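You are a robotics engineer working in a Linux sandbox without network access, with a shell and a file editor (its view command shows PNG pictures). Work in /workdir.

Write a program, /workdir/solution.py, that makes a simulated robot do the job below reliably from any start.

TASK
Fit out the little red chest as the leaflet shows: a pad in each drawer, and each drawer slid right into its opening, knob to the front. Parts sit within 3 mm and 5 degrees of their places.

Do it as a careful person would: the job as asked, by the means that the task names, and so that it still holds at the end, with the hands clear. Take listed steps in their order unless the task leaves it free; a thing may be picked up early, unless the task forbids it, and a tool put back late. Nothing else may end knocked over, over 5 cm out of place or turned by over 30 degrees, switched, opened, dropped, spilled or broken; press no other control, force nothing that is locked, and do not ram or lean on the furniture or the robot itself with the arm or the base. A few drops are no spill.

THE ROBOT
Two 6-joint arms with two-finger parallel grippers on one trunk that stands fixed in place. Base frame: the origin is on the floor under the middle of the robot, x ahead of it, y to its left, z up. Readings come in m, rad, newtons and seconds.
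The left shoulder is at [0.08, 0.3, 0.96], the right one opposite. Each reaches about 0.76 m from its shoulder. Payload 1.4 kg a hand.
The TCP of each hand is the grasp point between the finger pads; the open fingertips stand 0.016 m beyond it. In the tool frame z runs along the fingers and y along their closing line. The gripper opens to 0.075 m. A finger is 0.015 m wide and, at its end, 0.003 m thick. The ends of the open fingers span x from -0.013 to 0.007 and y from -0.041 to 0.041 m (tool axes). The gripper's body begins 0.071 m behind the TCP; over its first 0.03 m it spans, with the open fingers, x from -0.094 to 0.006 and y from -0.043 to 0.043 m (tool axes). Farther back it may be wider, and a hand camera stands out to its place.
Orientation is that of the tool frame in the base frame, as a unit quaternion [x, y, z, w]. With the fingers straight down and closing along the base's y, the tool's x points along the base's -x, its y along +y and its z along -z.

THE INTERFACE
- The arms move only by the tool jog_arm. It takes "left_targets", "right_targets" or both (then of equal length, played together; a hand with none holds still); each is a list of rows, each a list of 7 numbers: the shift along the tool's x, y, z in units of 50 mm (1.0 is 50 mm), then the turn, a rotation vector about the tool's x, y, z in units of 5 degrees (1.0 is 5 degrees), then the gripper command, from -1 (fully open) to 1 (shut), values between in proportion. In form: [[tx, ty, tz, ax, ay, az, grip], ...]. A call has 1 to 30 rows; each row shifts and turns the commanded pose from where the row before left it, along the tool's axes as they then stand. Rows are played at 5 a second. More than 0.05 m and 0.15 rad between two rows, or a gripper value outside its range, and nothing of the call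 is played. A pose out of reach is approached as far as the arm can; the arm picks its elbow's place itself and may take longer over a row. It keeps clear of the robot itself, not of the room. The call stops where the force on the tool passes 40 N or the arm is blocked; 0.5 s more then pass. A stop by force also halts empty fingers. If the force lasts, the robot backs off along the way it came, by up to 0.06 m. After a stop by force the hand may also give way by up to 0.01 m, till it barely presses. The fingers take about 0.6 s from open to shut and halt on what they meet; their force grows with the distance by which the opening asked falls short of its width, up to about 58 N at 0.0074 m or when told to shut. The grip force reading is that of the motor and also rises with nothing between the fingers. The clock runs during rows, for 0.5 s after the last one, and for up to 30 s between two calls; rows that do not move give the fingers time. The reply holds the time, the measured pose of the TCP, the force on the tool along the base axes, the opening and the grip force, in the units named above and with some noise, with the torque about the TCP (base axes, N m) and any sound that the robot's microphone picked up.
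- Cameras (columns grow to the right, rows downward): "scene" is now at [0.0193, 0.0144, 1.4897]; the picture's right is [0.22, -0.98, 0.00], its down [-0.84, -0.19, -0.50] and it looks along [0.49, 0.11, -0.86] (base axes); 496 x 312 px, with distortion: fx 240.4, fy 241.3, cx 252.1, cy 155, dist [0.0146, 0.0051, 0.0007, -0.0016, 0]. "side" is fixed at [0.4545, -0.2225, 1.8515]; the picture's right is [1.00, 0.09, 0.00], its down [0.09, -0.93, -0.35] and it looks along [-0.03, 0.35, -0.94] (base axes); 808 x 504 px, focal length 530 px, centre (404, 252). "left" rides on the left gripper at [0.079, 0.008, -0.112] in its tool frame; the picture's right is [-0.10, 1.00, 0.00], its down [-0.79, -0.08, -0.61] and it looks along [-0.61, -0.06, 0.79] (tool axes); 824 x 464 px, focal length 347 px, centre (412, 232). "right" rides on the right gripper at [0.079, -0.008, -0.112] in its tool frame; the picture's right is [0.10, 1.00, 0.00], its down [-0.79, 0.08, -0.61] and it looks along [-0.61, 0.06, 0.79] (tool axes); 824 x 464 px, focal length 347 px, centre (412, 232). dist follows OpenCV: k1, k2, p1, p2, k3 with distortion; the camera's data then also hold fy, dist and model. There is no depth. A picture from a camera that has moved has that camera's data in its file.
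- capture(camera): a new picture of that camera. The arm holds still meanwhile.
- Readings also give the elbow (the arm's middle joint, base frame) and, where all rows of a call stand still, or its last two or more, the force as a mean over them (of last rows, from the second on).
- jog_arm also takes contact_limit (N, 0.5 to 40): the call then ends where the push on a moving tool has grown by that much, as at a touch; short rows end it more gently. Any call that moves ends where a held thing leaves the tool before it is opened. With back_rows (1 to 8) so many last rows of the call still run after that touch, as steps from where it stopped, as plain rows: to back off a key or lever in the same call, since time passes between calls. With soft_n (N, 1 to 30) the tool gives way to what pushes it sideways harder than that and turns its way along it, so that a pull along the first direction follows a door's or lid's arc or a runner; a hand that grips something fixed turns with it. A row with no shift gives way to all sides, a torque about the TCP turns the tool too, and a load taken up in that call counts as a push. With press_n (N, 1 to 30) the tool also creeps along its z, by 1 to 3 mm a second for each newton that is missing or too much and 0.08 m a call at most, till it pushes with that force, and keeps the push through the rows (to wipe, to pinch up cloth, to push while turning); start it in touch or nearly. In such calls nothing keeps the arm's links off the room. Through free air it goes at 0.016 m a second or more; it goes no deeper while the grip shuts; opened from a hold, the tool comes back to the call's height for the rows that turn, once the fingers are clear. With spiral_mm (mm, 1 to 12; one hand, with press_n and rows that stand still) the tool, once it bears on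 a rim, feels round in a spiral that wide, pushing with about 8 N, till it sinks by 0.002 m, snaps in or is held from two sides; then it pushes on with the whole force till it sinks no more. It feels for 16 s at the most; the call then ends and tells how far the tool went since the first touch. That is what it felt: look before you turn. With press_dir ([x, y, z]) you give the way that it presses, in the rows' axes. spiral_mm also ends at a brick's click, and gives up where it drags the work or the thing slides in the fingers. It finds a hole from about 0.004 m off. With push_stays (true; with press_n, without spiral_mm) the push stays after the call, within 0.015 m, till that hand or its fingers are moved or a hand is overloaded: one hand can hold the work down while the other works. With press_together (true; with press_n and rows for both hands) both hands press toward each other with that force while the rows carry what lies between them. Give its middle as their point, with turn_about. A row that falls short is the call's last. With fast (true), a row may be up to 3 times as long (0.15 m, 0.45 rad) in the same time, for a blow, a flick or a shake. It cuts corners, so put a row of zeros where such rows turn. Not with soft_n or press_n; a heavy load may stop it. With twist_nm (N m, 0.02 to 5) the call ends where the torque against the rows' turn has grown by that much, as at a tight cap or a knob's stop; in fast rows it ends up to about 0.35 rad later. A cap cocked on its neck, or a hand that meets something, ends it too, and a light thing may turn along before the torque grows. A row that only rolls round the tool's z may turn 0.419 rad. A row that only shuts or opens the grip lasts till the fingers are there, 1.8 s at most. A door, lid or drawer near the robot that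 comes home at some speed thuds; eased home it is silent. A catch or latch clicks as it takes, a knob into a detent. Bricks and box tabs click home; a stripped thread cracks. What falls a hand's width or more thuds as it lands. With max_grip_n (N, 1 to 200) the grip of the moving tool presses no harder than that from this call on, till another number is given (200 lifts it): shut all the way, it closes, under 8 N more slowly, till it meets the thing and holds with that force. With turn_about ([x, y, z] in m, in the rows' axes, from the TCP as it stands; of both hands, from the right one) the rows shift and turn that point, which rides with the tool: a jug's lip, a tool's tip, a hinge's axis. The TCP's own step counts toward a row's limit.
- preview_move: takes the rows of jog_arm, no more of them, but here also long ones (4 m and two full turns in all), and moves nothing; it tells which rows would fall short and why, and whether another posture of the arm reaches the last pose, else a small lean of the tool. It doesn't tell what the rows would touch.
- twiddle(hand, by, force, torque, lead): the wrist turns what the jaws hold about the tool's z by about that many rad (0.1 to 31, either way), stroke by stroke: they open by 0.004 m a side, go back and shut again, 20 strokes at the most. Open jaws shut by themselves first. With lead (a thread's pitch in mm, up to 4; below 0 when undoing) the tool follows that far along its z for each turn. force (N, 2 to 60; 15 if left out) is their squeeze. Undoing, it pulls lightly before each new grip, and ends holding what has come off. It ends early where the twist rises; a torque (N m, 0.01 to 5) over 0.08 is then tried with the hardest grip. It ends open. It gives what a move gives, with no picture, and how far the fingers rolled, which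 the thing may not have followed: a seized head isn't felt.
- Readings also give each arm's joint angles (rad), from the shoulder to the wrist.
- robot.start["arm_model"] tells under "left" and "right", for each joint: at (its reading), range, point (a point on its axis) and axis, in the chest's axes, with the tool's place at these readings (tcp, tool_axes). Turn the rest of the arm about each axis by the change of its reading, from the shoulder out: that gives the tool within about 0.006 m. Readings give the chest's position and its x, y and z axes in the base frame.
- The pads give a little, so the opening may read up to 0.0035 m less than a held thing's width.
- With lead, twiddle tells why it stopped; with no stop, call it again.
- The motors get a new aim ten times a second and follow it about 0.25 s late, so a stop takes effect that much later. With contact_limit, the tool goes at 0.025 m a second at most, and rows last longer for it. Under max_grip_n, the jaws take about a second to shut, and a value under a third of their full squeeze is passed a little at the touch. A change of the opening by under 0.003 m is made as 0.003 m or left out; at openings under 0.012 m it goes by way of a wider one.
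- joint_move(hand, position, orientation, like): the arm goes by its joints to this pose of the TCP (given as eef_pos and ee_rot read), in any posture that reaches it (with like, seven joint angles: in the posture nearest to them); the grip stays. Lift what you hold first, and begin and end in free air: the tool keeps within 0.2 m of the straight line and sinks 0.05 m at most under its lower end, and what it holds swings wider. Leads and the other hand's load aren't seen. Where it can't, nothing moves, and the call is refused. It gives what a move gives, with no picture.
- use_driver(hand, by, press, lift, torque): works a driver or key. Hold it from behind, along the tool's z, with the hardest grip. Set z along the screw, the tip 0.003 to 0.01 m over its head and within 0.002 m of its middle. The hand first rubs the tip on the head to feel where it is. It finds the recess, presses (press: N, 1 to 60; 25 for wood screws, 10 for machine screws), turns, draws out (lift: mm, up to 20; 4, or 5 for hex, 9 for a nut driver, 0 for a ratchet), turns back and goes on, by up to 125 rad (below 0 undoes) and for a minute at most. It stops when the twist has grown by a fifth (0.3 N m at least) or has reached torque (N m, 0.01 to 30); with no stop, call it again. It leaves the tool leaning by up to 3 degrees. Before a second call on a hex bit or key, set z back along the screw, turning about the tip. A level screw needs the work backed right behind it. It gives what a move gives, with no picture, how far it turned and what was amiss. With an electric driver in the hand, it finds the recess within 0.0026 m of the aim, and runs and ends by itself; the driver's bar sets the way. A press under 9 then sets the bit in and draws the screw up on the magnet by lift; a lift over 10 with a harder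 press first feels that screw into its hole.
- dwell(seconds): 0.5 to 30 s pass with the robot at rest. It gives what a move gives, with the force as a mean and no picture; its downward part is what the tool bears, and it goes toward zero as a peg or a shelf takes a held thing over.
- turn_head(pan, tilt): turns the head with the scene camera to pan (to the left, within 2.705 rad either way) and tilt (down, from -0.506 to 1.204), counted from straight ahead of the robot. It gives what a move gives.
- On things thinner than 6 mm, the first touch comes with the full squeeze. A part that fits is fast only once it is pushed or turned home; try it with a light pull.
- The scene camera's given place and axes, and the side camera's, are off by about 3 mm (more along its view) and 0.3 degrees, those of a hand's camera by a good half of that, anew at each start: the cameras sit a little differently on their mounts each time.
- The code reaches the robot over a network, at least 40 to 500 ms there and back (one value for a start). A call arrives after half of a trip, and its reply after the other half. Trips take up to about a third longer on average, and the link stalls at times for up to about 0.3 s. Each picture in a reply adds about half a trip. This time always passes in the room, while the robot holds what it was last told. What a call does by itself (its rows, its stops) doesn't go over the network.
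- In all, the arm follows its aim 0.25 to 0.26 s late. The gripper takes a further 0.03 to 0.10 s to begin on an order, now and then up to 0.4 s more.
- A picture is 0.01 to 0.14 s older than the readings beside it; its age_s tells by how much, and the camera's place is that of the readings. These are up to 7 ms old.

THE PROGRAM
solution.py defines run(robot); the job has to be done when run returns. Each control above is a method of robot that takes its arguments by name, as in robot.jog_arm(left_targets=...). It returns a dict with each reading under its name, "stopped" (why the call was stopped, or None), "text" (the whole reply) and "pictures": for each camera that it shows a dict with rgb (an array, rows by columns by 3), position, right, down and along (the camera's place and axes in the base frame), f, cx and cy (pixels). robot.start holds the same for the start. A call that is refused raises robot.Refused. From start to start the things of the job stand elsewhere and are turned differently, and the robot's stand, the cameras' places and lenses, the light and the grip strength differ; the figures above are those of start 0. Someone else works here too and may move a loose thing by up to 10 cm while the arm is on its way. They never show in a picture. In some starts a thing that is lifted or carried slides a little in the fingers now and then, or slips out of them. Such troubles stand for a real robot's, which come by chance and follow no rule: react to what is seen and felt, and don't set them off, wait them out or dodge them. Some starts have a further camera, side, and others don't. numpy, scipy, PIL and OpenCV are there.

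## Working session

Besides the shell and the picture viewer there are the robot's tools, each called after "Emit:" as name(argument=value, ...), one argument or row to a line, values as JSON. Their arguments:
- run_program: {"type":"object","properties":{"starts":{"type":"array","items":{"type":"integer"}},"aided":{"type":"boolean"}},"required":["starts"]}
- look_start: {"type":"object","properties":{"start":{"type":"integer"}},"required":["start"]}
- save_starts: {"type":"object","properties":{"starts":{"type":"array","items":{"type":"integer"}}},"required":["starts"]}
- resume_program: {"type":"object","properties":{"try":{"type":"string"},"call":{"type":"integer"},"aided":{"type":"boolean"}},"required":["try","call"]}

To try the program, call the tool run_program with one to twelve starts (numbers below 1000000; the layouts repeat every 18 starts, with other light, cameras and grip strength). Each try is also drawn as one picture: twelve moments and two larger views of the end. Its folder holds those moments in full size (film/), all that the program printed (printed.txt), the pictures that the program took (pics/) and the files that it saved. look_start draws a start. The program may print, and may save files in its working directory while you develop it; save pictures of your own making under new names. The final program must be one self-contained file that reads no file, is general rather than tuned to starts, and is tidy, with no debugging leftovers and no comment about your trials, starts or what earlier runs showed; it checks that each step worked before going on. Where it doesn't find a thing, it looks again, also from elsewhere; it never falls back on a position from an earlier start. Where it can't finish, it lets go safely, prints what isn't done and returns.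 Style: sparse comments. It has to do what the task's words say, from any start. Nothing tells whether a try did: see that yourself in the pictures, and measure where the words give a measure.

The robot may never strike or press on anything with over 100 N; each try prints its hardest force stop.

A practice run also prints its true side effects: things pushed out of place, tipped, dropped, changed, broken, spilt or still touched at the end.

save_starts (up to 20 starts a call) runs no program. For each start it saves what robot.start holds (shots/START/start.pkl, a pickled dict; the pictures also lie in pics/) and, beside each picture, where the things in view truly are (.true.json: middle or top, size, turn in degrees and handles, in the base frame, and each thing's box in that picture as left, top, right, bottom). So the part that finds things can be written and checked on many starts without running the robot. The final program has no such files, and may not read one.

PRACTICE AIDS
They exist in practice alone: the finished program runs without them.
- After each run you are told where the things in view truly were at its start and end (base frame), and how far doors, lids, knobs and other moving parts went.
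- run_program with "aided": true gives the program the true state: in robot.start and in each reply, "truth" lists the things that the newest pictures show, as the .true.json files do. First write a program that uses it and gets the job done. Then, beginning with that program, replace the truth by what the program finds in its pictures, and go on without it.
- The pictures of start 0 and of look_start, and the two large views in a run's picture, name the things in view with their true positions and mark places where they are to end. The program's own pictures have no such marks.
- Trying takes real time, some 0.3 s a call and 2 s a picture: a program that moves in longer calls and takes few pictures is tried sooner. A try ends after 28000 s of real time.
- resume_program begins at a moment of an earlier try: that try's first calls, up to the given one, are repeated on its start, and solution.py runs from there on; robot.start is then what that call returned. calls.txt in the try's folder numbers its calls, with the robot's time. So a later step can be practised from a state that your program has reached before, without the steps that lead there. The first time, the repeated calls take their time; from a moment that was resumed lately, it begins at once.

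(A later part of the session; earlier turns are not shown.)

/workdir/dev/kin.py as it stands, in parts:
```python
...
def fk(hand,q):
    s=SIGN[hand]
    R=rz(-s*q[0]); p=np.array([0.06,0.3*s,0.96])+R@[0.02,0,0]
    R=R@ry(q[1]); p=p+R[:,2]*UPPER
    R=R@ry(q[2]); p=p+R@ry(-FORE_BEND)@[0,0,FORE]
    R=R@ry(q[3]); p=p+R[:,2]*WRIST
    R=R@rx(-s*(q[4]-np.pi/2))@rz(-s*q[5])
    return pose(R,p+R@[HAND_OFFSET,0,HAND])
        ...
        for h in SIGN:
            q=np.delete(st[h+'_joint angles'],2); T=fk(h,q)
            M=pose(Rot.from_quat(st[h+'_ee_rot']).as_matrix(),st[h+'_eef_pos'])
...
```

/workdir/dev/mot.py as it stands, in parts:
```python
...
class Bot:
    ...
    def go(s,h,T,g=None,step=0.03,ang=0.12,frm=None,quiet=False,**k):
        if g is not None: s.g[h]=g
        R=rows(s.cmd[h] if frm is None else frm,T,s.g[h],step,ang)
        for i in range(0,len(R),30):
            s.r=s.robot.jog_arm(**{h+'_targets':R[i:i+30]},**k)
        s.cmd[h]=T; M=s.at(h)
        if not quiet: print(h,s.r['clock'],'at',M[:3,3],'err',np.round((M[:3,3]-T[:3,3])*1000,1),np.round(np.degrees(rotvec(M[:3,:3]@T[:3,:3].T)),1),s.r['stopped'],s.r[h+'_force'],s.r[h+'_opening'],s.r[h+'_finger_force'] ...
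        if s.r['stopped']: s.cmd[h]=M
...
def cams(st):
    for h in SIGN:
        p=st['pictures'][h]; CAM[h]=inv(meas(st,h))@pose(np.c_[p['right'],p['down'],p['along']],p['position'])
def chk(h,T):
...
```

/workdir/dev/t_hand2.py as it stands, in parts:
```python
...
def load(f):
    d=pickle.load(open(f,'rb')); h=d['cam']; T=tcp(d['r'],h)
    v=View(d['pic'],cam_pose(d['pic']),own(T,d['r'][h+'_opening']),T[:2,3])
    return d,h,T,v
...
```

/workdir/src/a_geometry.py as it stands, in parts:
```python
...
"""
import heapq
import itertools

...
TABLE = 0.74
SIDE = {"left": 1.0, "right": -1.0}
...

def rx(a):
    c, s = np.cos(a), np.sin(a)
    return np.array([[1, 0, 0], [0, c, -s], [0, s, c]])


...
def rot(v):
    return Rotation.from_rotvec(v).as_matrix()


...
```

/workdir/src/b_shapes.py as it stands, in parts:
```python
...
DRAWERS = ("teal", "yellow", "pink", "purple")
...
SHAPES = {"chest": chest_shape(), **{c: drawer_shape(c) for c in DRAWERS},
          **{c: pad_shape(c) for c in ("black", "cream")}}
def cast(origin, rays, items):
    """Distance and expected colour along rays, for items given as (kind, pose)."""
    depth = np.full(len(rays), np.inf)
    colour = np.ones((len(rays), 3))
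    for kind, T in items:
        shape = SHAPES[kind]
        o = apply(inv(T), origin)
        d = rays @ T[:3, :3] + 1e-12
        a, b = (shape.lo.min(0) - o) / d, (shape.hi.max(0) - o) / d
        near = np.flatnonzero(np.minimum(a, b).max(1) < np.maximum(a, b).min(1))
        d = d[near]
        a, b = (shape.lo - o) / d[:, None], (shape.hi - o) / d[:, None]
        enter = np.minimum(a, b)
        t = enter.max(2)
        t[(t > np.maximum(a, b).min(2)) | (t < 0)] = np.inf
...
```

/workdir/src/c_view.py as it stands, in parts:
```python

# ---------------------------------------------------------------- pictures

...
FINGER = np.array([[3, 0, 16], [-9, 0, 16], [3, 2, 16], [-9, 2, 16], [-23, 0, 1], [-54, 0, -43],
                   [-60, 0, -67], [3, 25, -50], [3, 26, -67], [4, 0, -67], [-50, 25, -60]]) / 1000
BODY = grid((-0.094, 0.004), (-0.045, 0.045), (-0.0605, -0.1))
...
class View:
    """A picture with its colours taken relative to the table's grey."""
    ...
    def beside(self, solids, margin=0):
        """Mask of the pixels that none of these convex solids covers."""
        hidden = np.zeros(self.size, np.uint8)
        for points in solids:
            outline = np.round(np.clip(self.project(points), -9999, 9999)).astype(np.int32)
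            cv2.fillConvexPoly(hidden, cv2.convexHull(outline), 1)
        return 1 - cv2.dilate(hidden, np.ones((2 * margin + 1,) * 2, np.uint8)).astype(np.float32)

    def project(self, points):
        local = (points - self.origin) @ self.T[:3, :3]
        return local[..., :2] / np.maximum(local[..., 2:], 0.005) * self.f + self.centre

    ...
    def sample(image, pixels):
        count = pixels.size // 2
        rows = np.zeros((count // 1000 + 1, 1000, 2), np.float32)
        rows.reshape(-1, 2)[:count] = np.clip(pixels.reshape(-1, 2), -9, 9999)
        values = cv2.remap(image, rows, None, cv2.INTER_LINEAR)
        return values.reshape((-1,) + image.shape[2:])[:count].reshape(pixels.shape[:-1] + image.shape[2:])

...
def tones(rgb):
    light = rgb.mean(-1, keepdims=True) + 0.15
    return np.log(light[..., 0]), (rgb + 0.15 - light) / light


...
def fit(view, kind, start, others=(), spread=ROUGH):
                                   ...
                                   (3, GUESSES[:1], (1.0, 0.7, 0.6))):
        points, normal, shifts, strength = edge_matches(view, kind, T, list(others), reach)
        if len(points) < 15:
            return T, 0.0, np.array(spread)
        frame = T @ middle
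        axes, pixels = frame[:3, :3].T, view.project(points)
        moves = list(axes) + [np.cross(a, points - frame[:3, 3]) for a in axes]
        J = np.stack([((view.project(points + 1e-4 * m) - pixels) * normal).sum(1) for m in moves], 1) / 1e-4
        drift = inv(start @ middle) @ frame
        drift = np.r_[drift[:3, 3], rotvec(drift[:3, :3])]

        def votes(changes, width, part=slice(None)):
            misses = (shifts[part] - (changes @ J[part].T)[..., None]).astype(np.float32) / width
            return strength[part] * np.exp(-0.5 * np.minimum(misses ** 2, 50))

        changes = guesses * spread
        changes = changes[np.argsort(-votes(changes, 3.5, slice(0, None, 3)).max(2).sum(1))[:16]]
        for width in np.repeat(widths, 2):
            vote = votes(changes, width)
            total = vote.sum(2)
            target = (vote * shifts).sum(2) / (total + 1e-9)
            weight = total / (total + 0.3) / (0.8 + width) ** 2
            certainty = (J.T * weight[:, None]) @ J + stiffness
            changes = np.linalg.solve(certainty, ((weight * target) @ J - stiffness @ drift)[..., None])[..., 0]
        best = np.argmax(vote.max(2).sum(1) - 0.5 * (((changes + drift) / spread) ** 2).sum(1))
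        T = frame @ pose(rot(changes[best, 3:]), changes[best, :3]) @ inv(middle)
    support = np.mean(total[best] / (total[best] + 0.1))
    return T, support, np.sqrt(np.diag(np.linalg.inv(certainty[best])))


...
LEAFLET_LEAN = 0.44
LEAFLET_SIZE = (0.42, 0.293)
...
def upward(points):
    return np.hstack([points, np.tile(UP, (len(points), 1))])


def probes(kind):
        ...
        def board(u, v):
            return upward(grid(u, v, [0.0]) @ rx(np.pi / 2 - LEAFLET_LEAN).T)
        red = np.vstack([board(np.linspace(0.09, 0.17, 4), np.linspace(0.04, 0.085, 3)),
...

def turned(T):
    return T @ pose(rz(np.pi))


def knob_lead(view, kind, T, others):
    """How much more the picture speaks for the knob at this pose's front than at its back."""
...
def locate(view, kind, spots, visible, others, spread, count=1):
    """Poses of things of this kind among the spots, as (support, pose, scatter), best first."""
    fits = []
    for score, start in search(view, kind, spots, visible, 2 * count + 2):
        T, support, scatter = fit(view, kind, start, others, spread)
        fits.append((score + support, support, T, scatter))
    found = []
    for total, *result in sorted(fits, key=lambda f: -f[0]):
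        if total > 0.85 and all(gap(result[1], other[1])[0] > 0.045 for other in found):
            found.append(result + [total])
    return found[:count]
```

```bash
cd /workdir
python3 - <<'EOF'
s=open('src/a_geometry.py').read()
s=s[:s.index('def rx(a)')]+'''def pose(R=np.eye(3), p=(0.0, 0.0, 0.0)):
    T = np.zeros(np.broadcast_shapes(np.shape(R)[:-2], np.shape(p)[:-1]) + (4, 4))
    T[..., :3, :3], T[..., :3, 3], T[..., 3, 3] = R, p, 1
    return T


def shift(x=0.0, y=0.0, z=0.0):
    return pose(p=np.stack(np.broadcast_arrays(x, y, z), -1))


def about(axis, angle):
    T = pose(p=np.zeros(np.shape(angle) + (3,)))
    i, j = (axis + 1) % 3, (axis + 2) % 3
    T[..., i, i] = T[..., j, j] = np.cos(angle)
    T[..., j, i], T[..., i, j] = np.sin(angle), -np.sin(angle)
    return T


rx, ry, rz = (functools.partial(about, axis) for axis in range(3))


def inv(T):
    R = np.swapaxes(T[..., :3, :3], -1, -2)
    return pose(R, -(R @ T[..., :3, 3:])[..., 0])


def apply(T, points):
    return np.asarray(points) @ np.swapaxes(T[..., :3, :3], -1, -2) + T[..., None, :3, 3]


def rotvec(T):
    return Rotation.from_matrix(T[..., :3, :3]).as_rotvec()


def from_vector(v):
    return pose(Rotation.from_rotvec(v[3:]).as_matrix(), v[:3])


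def to_vector(T):
    return np.concatenate([T[..., :3, 3], rotvec(T)], -1)


def on_table(x, y, yaw):
    return shift(x, y, TABLE) @ rz(yaw)


def yaw_of(T):
    return np.arctan2(T[..., 1, 0] - T[..., 0, 1], T[..., 0, 0] + T[..., 1, 1])


def flat(T):
    return on_table(T[0, 3], T[1, 3], yaw_of(T))


def turned(T):
    return T @ rz(np.pi)


def wrap(a):
    return (a + np.pi) % (2 * np.pi) - np.pi


def gap(A, B):
    """Distance and angle between two poses."""
    cos = ((A[..., :3, :3] * B[..., :3, :3]).sum((-1, -2)) - 1) / 2
    return np.linalg.norm(A[..., :3, 3] - B[..., :3, 3], axis=-1), np.arccos(np.clip(cos, -1, 1))


def grid(*axes):
    return np.stack(np.meshgrid(*axes, indexing="ij"), -1).reshape(-1, len(axes))


'''
s=s.replace("import heapq\n","import functools\nimport heapq\n")
open('src/a_geometry.py','w').write(s)
s=open('src/b_shapes.py').read()
s=s.replace("o = apply(inv(T), origin)","o = apply(inv(T), origin)[0]")
open('src/b_shapes.py','w').write(s)
s=open('src/c_view.py').read()
s=s.replace('''def turned(T):
    return T @ pose(rz(np.pi))


''','')
s=s.replace('''        drift = inv(start @ middle) @ frame
        drift = np.r_[drift[:3, 3], rotvec(drift[:3, :3])]
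''','''        drift = to_vector(inv(start @ middle) @ frame)
''').replace("pose(rot(changes[best, 3:]), changes[best, :3])","from_vector(changes[best])")
s=s.replace("upward(grid(u, v, [0.0]) @ rx(np.pi / 2 - LEAFLET_LEAN).T)","upward(apply(rx(np.pi / 2 - LEAFLET_LEAN), grid(u, v, [0.0])))")
s=s.replace("found.append(result + [total])","found.append(result)")
open('src/c_view.py','w').write(s)
EOF
cat > src/d_arm.py <<'EOF'


# ---------------------------------------------------------------- arms

UPPER, FORE, FORE_BEND, WRIST, HAND, HAND_OFFSET = 0.264, 0.2522, 0.2403, 0.074, 0.1662, 0.0446
LOW = np.array([-2.58, -1.536, 0.26, -1.536, 0.035, -2.059])
HIGH = np.array([2.58, 2.059, 3.054, 1.536, 3.107, 2.059])
PARK = np.array([-1.15, -0.1, 1.85, 1.3, np.pi / 2, 0.0])
WIDEST, GRIP_N = 0.075, 10
FAST, STEADY, SLOW, CREEP = 0.03, 0.018, 0.008, 0.002


class Trouble(Exception):
    """A step went otherwise than planned; the table has to be looked at anew."""


def tool(yaw, lean, side=0.0):
    """Fingers down with the camera looking along yaw; lean points them that way, side to its left."""
    return rz(yaw) @ rx(side) @ ry(np.pi - lean)


def camera_pose(picture):
    u, _, v = np.linalg.svd(np.c_[picture["right"], picture["down"], picture["along"]])
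    return pose(u @ v, picture["position"])


def finger_balls():
    balls = []
    for z in (15, 8, 1, -8, -18, -28, -39, -50):
        far = np.interp(z, (-67, -43, 1, 16), (-60, -54, -23, -9))
        thick = np.interp(z, (-50, -5, 16), (25, 9, 2))
        balls += [(2, 1, z, 1), (2, thick - 1, z, 1), (far + 1, 1, z, 1), (far / 2, 0.8 * thick - 1, z, 1)]
    return np.array(balls) / 1000


FINGER_BALLS = finger_balls()
HAND_BALLS = np.vstack([grid((-82, -57, -32, -7), (-31, 0, 31), (-78,), (13,)),
                        grid((-44.6,), (0,), (-120, -166), (38,)), grid((30, 55), (0,), (-124,), (14,)),
                        [(80, 0, -114, 22), (90, 0, -128, 22)]]) / 1000


def hand_balls(opening):
    finger = FINGER_BALLS + (0, opening / 2, 0, 0)
    return np.vstack([finger, finger * (1, -1, 1, 1), HAND_BALLS])


def placed(T, balls):
    points = apply(T.astype(np.float32), balls[:, :3].astype(np.float32))
    return np.concatenate([points, np.broadcast_to(balls[:, 3:], points.shape[:-1] + (1,))], -1, dtype=np.float32)


class Arm:
    """An arm in the head camera's map. Its joint offsets are learnt from what its camera sees."""

    def __init__(self, robot, name):
        self.robot, self.name, self.side = robot, name, SIDE[name]
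        self.base = np.array([0.06, 0.3 * self.side, 0.96])
        self.offset = np.zeros(9)
        self.doubt = np.diag(np.square([0.01, 0.018, 0.025, 0.045, 0.035, 0.055, 0.005, 0.005, 0.002]))
        self.read(robot.start)
        self.aim, self.heading, self.trim = self.q.copy(), np.zeros(6), np.zeros((2, 6))
        self.span, self.parked = WIDEST, False
        self.lens = robot.start["pictures"][name]
        self.mount = inv(self.pose) @ camera_pose(self.lens)

    def read(self, reply):
        self.q = np.delete(reply[self.name + "_joint angles"], 2)
        self.opening = reply[self.name + "_opening"]

    def chain(self, q, offset):
        """Poses of the elbow, the wrist and the tool."""
        a, b, c, d, e, f = np.moveaxis(q + offset[:6], -1, 0)
        elbow = shift(*(self.base + offset[6:])) @ rz(-self.side * a) @ shift(0.02) @ ry(b) @ shift(z=UPPER) @ ry(c)
        wrist = elbow @ ry(-FORE_BEND) @ shift(z=FORE) @ ry(FORE_BEND + d)
        hand = wrist @ shift(z=WRIST) @ rx(self.side * (np.pi / 2 - e)) @ rz(-self.side * f)
        return elbow, wrist, hand @ shift(HAND_OFFSET, 0, HAND)

    def forward(self, q):
        return self.chain(q, self.offset)[2]

    @property
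    def pose(self):
        return self.forward(self.q)

    def joints(self, T):
        """Joint readings for tool poses, and the slack left to the limits (below 0: out of reach)."""
        x, y, z = np.moveaxis((T @ (-HAND_OFFSET, 0, -HAND, 1))[..., :3] - self.base - self.offset[6:], -1, 0)
        yaw = np.arctan2(y, x)
        A = rz(-yaw) @ T
        pitch = np.arctan2(A[..., 0, 2], A[..., 2, 2]) % (2 * np.pi)
        side = -np.arcsin(np.clip(A[..., 1, 2], -1, 1))
        roll = np.arctan2(A[..., 1, 0], A[..., 1, 1])
        r, z = np.hypot(x, y) - 0.02 - WRIST * np.sin(pitch), z - WRIST * np.cos(pitch)
        bend = np.arccos(np.clip((r * r + z * z - UPPER ** 2 - FORE ** 2) / (2 * UPPER * FORE), -1, 1))
        lift = np.arctan2(r, z) - np.arctan2(FORE * np.sin(bend), UPPER + FORE * np.cos(bend))
        q = np.stack([-self.side * yaw, lift, bend + FORE_BEND, pitch - lift - bend - FORE_BEND,
                      np.pi / 2 - self.side * side, -self.side * roll], -1) - self.offset[:6]
        slack = np.minimum(q - LOW, HIGH - q).min(-1) - 0.02
        return q, np.minimum(slack, 10 * (UPPER + FORE - 0.002 - np.hypot(r, z)))

    def balls(self, q, opening):
        """Balls (x, y, z, radius) that fill the hand and the forearm."""
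        elbow, wrist, hand = self.chain(q, self.offset)
        forearm = grid([0], [0], (0.13, 0.19, FORE), [0.036])
        return np.concatenate([placed(hand, hand_balls(opening)), placed(elbow @ ry(-FORE_BEND), forearm)], -2)

    def friction(self, q, heading):
        """How far the command has to lead each joint to move it that way."""
        reach = UPPER * np.sin(q[1]) + FORE * np.sin(q[1] + q[2] - FORE_BEND)
        band = np.array([0.0035, 0.002 + 0.024 * max(reach, 0.2), 0.0065, 0.004, 0.0045, 0.004])
        return heading * band + np.where(heading > 0, *self.trim)

    def play(self, aims, free):
        poses = self.chain(np.vstack([self.aim, aims]), np.zeros(9))[2]
        rows = to_vector(inv(poses[:-1]) @ poses[1:]) / np.repeat((0.05, np.radians(5)), 3)
        rows = np.c_[rows, np.full(len(rows), 1 - 2 * self.span / WIDEST)]
        self.parked = False
        for first in range(0, len(rows), 30):
            reply = self.robot.jog_arm(**{self.name + "_targets": rows[first:first + 30].tolist()},
                                       max_grip_n=GRIP_N)
            self.read(reply)
            self.aim = aims[first:first + 30][-1]
            if reply["stopped"] or free and abs(self.aim - self.q).max() > 0.12:
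                self.aim = self.q.copy()
                raise Trouble(f"the {self.name} arm was stopped: {reply['stopped']}")

    def follow(self, corners, pace, free=True):
        """Move the joints through these corners, the tool going pace metres a row."""
        aims, aim, last = [], self.aim, self.q
        asked = np.zeros(6, bool)
        for corner in corners:
            samples = self.forward(np.linspace(last, corner, 9))
            way, angle = gap(samples[:-1], samples[1:])
            count = int(8 * max(way.max() / pace, angle.max() / min(0.1, 8 * pace))) + 1
            moving = abs(corner - last) > 0.0008
            self.heading = np.where(moving, np.sign(corner - last), self.heading)
            asked |= moving
            for q in np.linspace(last, corner, count + 1)[1:]:
                aim = np.where(asked, q + self.friction(q, self.heading), aim)
                aims.append(aim)
            last = corner
        self.play(np.array(aims), free)
        if free:
            miss = np.clip(self.aim - self.q - self.friction(last, self.heading), -0.01, 0.01) * asked
            self.trim = np.clip(self.trim + 0.7 * miss * [self.heading > 0, self.heading < 0], -0.03, 0.03)

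    def line(self, poses, pace, free=True):
        """Move the tool straight from pose to pose."""
        path, last = [], self.pose
        for T in poses:
            way, angle = gap(last, T)
            step = to_vector(inv(last) @ T)
            count = int(max(way / max(2 * pace, 0.01), angle / 0.1)) + 1
            path += [last @ from_vector(step * (i + 1) / count) for i in range(count)]
            last = T
        q, slack = self.joints(np.array(path))
        if slack[-1] < -0.01 or slack.min() < -0.05:
            raise Trouble(f"out of the {self.name} arm's reach")
        self.follow(q, pace, free)

    def settle(self, T, within=0.0008):
        for _ in range(4):
            way, angle = gap(self.pose, T)
            if way < within and angle < 8 * within:
                break
            self.line([T], SLOW)

    def grip(self, span):
        self.span = span
        for _ in range(5):
            before = self.opening
            self.play(np.tile(self.aim, (2, 1)), False)
            if abs(self.opening - span) < 0.001 or abs(self.opening - before) < 0.0005:
                break

    def park(self):
        """End a move to the parking place by its joints, which also sets the command anew."""
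        T = self.chain(PARK, np.zeros(9))[2]
        turn = Rotation.from_matrix(T[:3, :3]).as_quat().tolist()
        self.read(self.robot.joint_move(hand=self.name, position=T[:3, 3].tolist(), orientation=turn,
                                        like=np.insert(PARK, 2, 0.0).tolist()))
        self.aim, self.parked = PARK.copy(), True

    def view(self, picture, T, opening):
        fingers = [(FINGER + (0, opening / 2, 0)) * (1, s, 1) for s in (1, -1)]
        return View(picture, T @ self.mount, [apply(T, solid) for solid in [BODY] + fingers], T[:2, 3])

    def look(self):
        return self.view(self.robot.capture(camera=self.name)["pictures"][self.name], self.pose, self.opening)

    @functools.lru_cache(maxsize=None)
    def window(self, opening):
        """What the fingers leave open of the picture, in the tool's frame."""
        return self.view(self.lens, pose(), opening)

    def learn(self, seen, mapped, scatter):
        """Correct the joint offsets by a thing that stands on the table; returns its pose after that."""
        def place(offset):
            T = self.chain(self.q, offset)[2] @ relative
            return np.r_[T[:3, 3] - mapped[:3, 3], rotvec(T @ inv(mapped))]

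        relative = inv(self.pose) @ seen
        miss = place(self.offset)
        H = np.stack([place(self.offset + 1e-4 * step) - miss for step in np.eye(9)], 1) / 1e-4
        noise = np.hypot((0.003, 0.003, 0.001, 0.006, 0.006, 0.03), 1.5 * scatter)
        if np.hypot(*miss[:2]) > 0.025 or abs(miss[5]) > 0.2:
            noise[[0, 1, 5]] = 1.0
        self.doubt += np.diag([0.002 ** 2] * 6 + [0.0005 ** 2] * 3)
        gain = self.doubt @ H.T @ np.linalg.inv(H @ self.doubt @ H.T + np.diag(noise ** 2))
        self.offset, self.doubt = self.offset - gain @ miss, self.doubt - gain @ H @ self.doubt
        return self.pose @ relative
EOF
rm src/d_world.py
cat > src/e_world.py <<'EOF'


# ---------------------------------------------------------------- the table and what is on it

STEP = 0.01
GROUND = grid(np.arange(80) * STEP + 0.1, np.arange(160) * STEP - 0.8)
WITHIN_REACH = np.hypot(GROUND[:, 0] - 0.06, abs(GROUND[:, 1]) - 0.3) < 0.85
IN_DRAWER = shift(z=0.003)


def corners(kind, T, margin=0.0):
    if kind == "leaflet":
        w, h = LEAFLET_SIZE
        board = apply(rx(np.pi / 2 - LEAFLET_LEAN), grid((-w / 2, w / 2), (0, h), [0.0]))
        return apply(T, np.vstack([board, grid((-w / 2, w / 2), [0.193], [0.0])]))
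    return apply(T, grid(*zip(SHAPES[kind].lo.min(0) - margin, SHAPES[kind].hi.max(0) + margin)))


@functools.lru_cache(maxsize=None)
def outline(kind):
    """Small balls round a thing's sides."""
    (w, d), h = SHAPES[kind].half - 0.003, SHAPES[kind].height - 0.003
    heights = np.linspace(0.003, h, 4 if kind == "chest" else 2)
    balls = [grid((-w, w), np.linspace(-d, d, 7), heights, [0.003]),
             grid(np.linspace(-w, w, int(w / 0.007))[1:-1], (-d, d), heights, [0.003])]
    return np.vstack(balls + [[(0, -0.054, 0.015, 0.007)]] * (kind in DRAWERS))


def box_distance(balls, T, half):
    """Least distance of each row of balls from a box."""
    top = T[2, 3] + abs(T[2, :3]) @ half
    low = (balls[..., 2] - balls[..., 3]).reshape(-1, balls.shape[-2]).min(0) < top + 0.04
    balls = balls[..., low, :]
    out = abs((balls[..., :3] - T[:3, 3].astype(np.float32)) @ T[:3, :3].astype(np.float32)) - np.float32(half)
    x, y, z = np.moveaxis(np.maximum(out, 0), -1, 0)
    return (np.sqrt(x * x + y * y + z * z) - balls[..., 3]).min(-1, initial=0.04)


class Thing:
    def __init__(self, kind, T):
        self.kind, self.T, self.inside = kind, T, []

    def items(self):
        return [(self.kind, self.T)] + [(kind, self.T @ T) for kind, T in self.inside]

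    def distance(self, balls):
        found = []
        for i, (kind, T) in enumerate(self.items()):
            shape = SHAPES[kind]
            if i == 0:
                found.append(box_distance(balls, T @ shift(z=shape.height / 2), np.r_[shape.half, shape.height / 2]))
            if kind in DRAWERS:
                found.append(box_distance(balls, T @ shift(0, -0.0525, 0.015), np.array([0.006, 0.0075, 0.006])))
        return np.min(found, 0)


class World:
    """Where the leaflet, the chest and the loose parts are, and where the table top is bare."""

    def __init__(self):
        self.leaflet = self.chest = self.ground = None
        self.parts = []

    def things(self):
        return [self.chest] * (self.chest is not None) + self.parts

    def items(self, *but):
        return [item for thing in self.things() if thing not in but for item in thing.items()]

    def spots(self):
        keep = WITHIN_REACH.copy()
        if self.leaflet is not None:
            local = apply(inv(self.leaflet), np.c_[GROUND, np.zeros(len(GROUND))])
            keep &= (local[:, 1] < -0.015) | (abs(local[:, 0]) > 0.225)
        if self.ground is not None:
            keep &= cv2.dilate(self.ground, np.ones((15, 15), np.uint8)).ravel() > 0
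        return GROUND[keep]

    def map_ground(self, view):
        """Find how far each spot lies inside the bare table top; the job's things count as bare."""
        light, tint = tones(cv2.GaussianBlur(view.rgb, (0, 0), 0.7))
        bare = (np.linalg.norm(tint, axis=2) < 0.035) & (light > -0.55) & (light < 0.4)
        bare = np.maximum(bare * view.open, 1 - view.beside([corners(*item, 0.008) for item in self.items()], 2))
        bare = view.sample(bare, view.project(np.c_[GROUND, np.full(len(GROUND), TABLE)])) > 0.7
        bare = bare.reshape(80, 160).astype(np.uint8)
        cells = np.round((np.vstack([corners(*item) for item in self.items()])[:, :2] - GROUND[0]) / STEP)
        known = cv2.fillConvexPoly(np.zeros_like(bare), cv2.convexHull(cells[:, ::-1].astype(np.int32)), 1)
        bare = cv2.morphologyEx(bare | known, cv2.MORPH_OPEN, np.ones((5, 5), np.uint8)) | known
        labels = cv2.connectedComponents(bare, connectivity=4)[1]
        bare = (labels == labels[known > 0][0]) & (cv2.distanceTransform(1 - known, cv2.DIST_L2, 5) * STEP < 0.14)
        self.ground = np.maximum(cv2.distanceTransform(bare.astype(np.uint8), cv2.DIST_L2, 5) * STEP, 0.03 * known)
        self.ground = self.ground.astype(np.float32)

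    def footing(self, kind, places):
        """How far inside the bare table top a thing would stand at these places."""
        cells = (corners(kind, places)[..., :2] - GROUND[0]) / STEP
        return View.sample(self.ground, cells[..., ::-1]).min(-1)

    def room(self, balls):
        """Distance of each row of balls from the robot's beam and from the leaflet."""
        found = box_distance(balls, shift(0.05, 0, 0.85), np.array([0.115, 0.42, 0.05]))
        if self.leaflet is not None:
            board = self.leaflet @ rx(np.pi / 2 - LEAFLET_LEAN) @ shift(0, LEAFLET_SIZE[1] / 2, -0.04)
            found = np.minimum(found, box_distance(balls, board, np.r_[np.divide(LEAFLET_SIZE, 2), 0.04] + 0.008))
        return found

    def clearance(self, balls, *but):
        return np.min([self.room(balls)] + [thing.distance(balls) for thing in self.things() if thing not in but], 0)
EOF
cat > dev/lib.py <<'EOF'
import glob,pickle,os,sys,time
_src=''.join(open(f).read() for f in sorted(glob.glob('/workdir/src/[a-z]_*.py')))
_fn=f'/tmp/_all{os.getuid()}.py'
try:
    if not os.path.exists(_fn) or open(_fn).read()!=_src: open(_fn,'w').write(_src)
except OSError: pass
exec(compile(_src,_fn,'exec'))
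np.set_printoptions(precision=2,suppress=True,linewidth=180)
cam_pose=camera_pose
def tcp(r,h): return pose(Rotation.from_quat(r[h+'_ee_rot']).as_matrix(),r[h+'_eef_pos'])
def own(T,opening):
    return [apply(T,BODY)]+[apply(T,(FINGER+(0,opening/2,0))*(1,s,1)) for s in (1,-1)]
def truth_pose(t):
    T=on_table(*t['centre'][:2],np.radians(t['yaw']))
    return T@shift(y=0.0075) if t['name']=='card drawer' else T@shift(y=-0.0965) if t['name']=='leaflet' else T
def vec(T):
    v=to_vector(T); return ' '.join('%.1f'%x for x in v[:3]*1000)+' / '+' '.join('%.1f'%x for x in np.degrees(v[3:]))
def draw(view,items,k=1,gamma=0.7):
    im=(np.clip(view.rgb*0.5,0,1)**gamma*255).astype(np.uint8)[...,::-1].copy()
    im=cv2.resize(im,None,fx=k,fy=k,interpolation=cv2.INTER_CUBIC)
    for kind,T in items:
        P=apply(T,SHAPES[kind].edge); P=P[cast(view.origin,P-view.origin,items)[0]>0.998]; U=view.project(P); U=U[view.sample(view.open,U)>.5]
        for u in U: cv2.circle(im,tuple(np.round((u+.5)*k-.5).astype(int).clip(-9999,9999).tolist()),1 if k>2 else 0,(0,255,0),-1)
    return im
EOF
cd dev; cat > t1.py <<'EOF'
from lib import *
import kin,types
r=types.SimpleNamespace(start=pickle.load(open('../shots/3/start.pkl','rb')))
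for h in SIDE:
    a=Arm(r,h); print(vec(inv(tcp(r.start,h))@a.pose),'|',vec(a.mount)); a.offset=np.random.normal(size=9)*0.01
    q=np.random.uniform(-.5,.5,(1000,6))+[0,.5,1.3,.5,1.57,0]; q2,sl=a.joints(a.forward(q)); print(abs(q2-q).max(),sl.min()); a.offset*=0; print(abs(a.forward(q[0])-kin.fk(h,q[0])).max(), a.balls(q,0.05).shape)
EOF
python3 t1.py
```

```text
0.5 0.4 -0.4 / -0.1 0.0 -0.0 | 77.6 7.4 -111.5 / -28.5 -31.3 91.7
3.552713678800501e-15 0.19182250420748947
1.1102230246251565e-16 (1000, 85, 4)
0.8 0.0 -0.1 / 0.0 -0.0 -0.0 | 78.1 -7.4 -112.0 / -30.7 -27.7 81.1
4.218847493575595e-15 0.18478150957627226
1.1102230246251565e-16 (1000, 85, 4)
```

```bash
cd /workdir; ls -la . src dev runs; wc -l src/*.py
```

```text
.:
total 40
drwxr-xr-x  8 agent agent 4096 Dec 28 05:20 .
drwxr-xr-x 22 root  root  4096 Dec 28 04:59 ..
drwxr-xr-x  3 agent agent 4096 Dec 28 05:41 dev
drwxr-xr-x  2 agent agent 4096 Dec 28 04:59 pics
drwxr-xr-x 27 agent agent 4096 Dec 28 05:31 runs
drwxr-xr-x 20 agent agent 4096 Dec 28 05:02 shots
-rw-r--r--  1 agent agent 1007 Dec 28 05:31 solution.py
drwxr-xr-x  2 agent agent 4096 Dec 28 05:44 src
drwxr-xr-x  3 agent agent 4096 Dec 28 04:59 start0

dev:
total 18008
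drwxr-xr-x 3 agent agent    4096 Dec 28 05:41 .
drwxr-xr-x 8 agent agent    4096 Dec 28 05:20 ..
drwxr-xr-x 2 agent agent    4096 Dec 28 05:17 __pycache__
-rw-r--r-- 1 agent agent 2809834 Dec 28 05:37 a.png
-rw-r--r-- 1 agent agent     479 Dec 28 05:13 chk.py
-rw-r--r-- 1 agent agent    1970 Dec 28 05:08 dims0.py
-rw-r--r-- 1 agent agent    1167 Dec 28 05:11 fing.py
-rw-r--r-- 1 agent agent  139997 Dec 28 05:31 fits.pkl
-rw-r--r-- 1 agent agent    2275 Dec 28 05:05 kin.py
-rw-r--r-- 1 agent agent   27164 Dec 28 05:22 kinds.pkl
-rw-r--r-- 1 agent agent    1708 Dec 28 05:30 layouts.py
-rw-r--r-- 1 agent agent    1378 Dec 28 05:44 lib.py
-rw-r--r-- 1 agent agent    3013 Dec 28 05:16 mot.py
-rw-r--r-- 1 agent agent 4391414 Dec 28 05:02 scenes.png
-rw-r--r-- 1 agent agent     681 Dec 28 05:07 sheet.py
-rw-r--r-- 1 agent agent 3732583 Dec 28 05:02 side0.png
-rw-r--r-- 1 agent agent 3504577 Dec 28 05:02 side1.png
-rw-r--r-- 1 agent agent 3723484 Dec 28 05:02 side2.png
-rw-r--r-- 1 agent agent     608 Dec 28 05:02 summ.py
-rw-r--r-- 1 agent agent     451 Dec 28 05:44 t1.py
-rw-r--r-- 1 agent agent    2087 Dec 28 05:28 t_cal.py
-rw-r--r-- 1 agent agent     801 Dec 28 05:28 t_cal2.py
-rw-r--r-- 1 agent agent    1201 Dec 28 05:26 t_fit.py
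-rw-r--r-- 1 agent agent     870 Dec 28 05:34 t_fric.py
-rw-r--r-- 1 agent agent    1131 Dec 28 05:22 t_hand.py
-rw-r--r-- 1 agent agent    1710 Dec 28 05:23 t_hand2.py
-rw-r--r-- 1 agent agent    1071 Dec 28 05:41 t_kal.py
-rw-r--r-- 1 agent agent    1296 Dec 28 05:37 t_scene.py
-rw-r--r-- 1 agent agent     870 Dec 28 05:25 t_step.py
-rw-r--r-- 1 agent agent     793 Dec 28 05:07 zoom.py

runs:
total 108
drwxr-xr-x 27 agent agent 4096 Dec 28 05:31 .
drwxr-xr-x  8 agent agent 4096 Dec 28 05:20 ..
drwxr-xr-x  4 agent agent 4096 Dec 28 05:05 002_start16
drwxr-xr-x  4 agent agent 4096 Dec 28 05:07 003_start16
drwxr-xr-x  4 agent agent 4096 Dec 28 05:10 004_start8
drwxr-xr-x  4 agent agent 4096 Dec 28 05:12 005_start7
drwxr-xr-x  4 agent agent 4096 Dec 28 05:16 006_start0
drwxr-xr-x  4 agent agent 4096 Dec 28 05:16 006_start1
drwxr-xr-x  4 agent agent 4096 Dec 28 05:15 006_start2
drwxr-xr-x  4 agent agent 4096 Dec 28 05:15 006_start3
drwxr-xr-x  4 agent agent 4096 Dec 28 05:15 006_start4
drwxr-xr-x  4 agent agent 4096 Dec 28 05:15 006_start5
drwxr-xr-x  4 agent agent 4096 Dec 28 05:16 006_start6
drwxr-xr-x  4 agent agent 4096 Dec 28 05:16 006_start7
drwxr-xr-x  4 agent agent 4096 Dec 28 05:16 006_start8
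drwxr-xr-x  4 agent agent 4096 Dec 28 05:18 007_start10
drwxr-xr-x  4 agent agent 4096 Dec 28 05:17 007_start11
drwxr-xr-x  4 agent agent 4096 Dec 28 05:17 007_start12
drwxr-xr-x  4 agent agent 4096 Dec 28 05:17 007_start13
drwxr-xr-x  4 agent agent 4096 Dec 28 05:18 007_start14
drwxr-xr-x  4 agent agent 4096 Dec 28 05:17 007_start15
drwxr-xr-x  4 agent agent 4096 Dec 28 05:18 007_start16
drwxr-xr-x  4 agent agent 4096 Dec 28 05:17 007_start17
drwxr-xr-x  4 agent agent 4096 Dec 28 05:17 007_start9
drwxr-xr-x  4 agent agent 4096 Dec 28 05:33 008_start13
drwxr-xr-x  4 agent agent 4096 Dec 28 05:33 008_start16
drwxr-xr-x  4 agent agent 4096 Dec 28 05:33 008_start17

src:
total 56
drwxr-xr-x 2 agent agent  4096 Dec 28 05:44 .
drwxr-xr-x 8 agent agent  4096 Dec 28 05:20 ..
-rw-r--r-- 1 agent agent  2381 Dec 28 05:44 a_geometry.py
-rw-r--r-- 1 agent agent  4916 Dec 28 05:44 b_shapes.py
-rw-r--r-- 1 agent agent 15819 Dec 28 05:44 c_view.py
-rw-r--r-- 1 agent agent 10130 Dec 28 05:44 d_arm.py
-rw-r--r-- 1 agent agent  5231 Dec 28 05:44 e_world.py
   93 src/a_geometry.py
  102 src/b_shapes.py
  303 src/c_view.py
  211 src/d_arm.py
  108 src/e_world.py
  817 total
```

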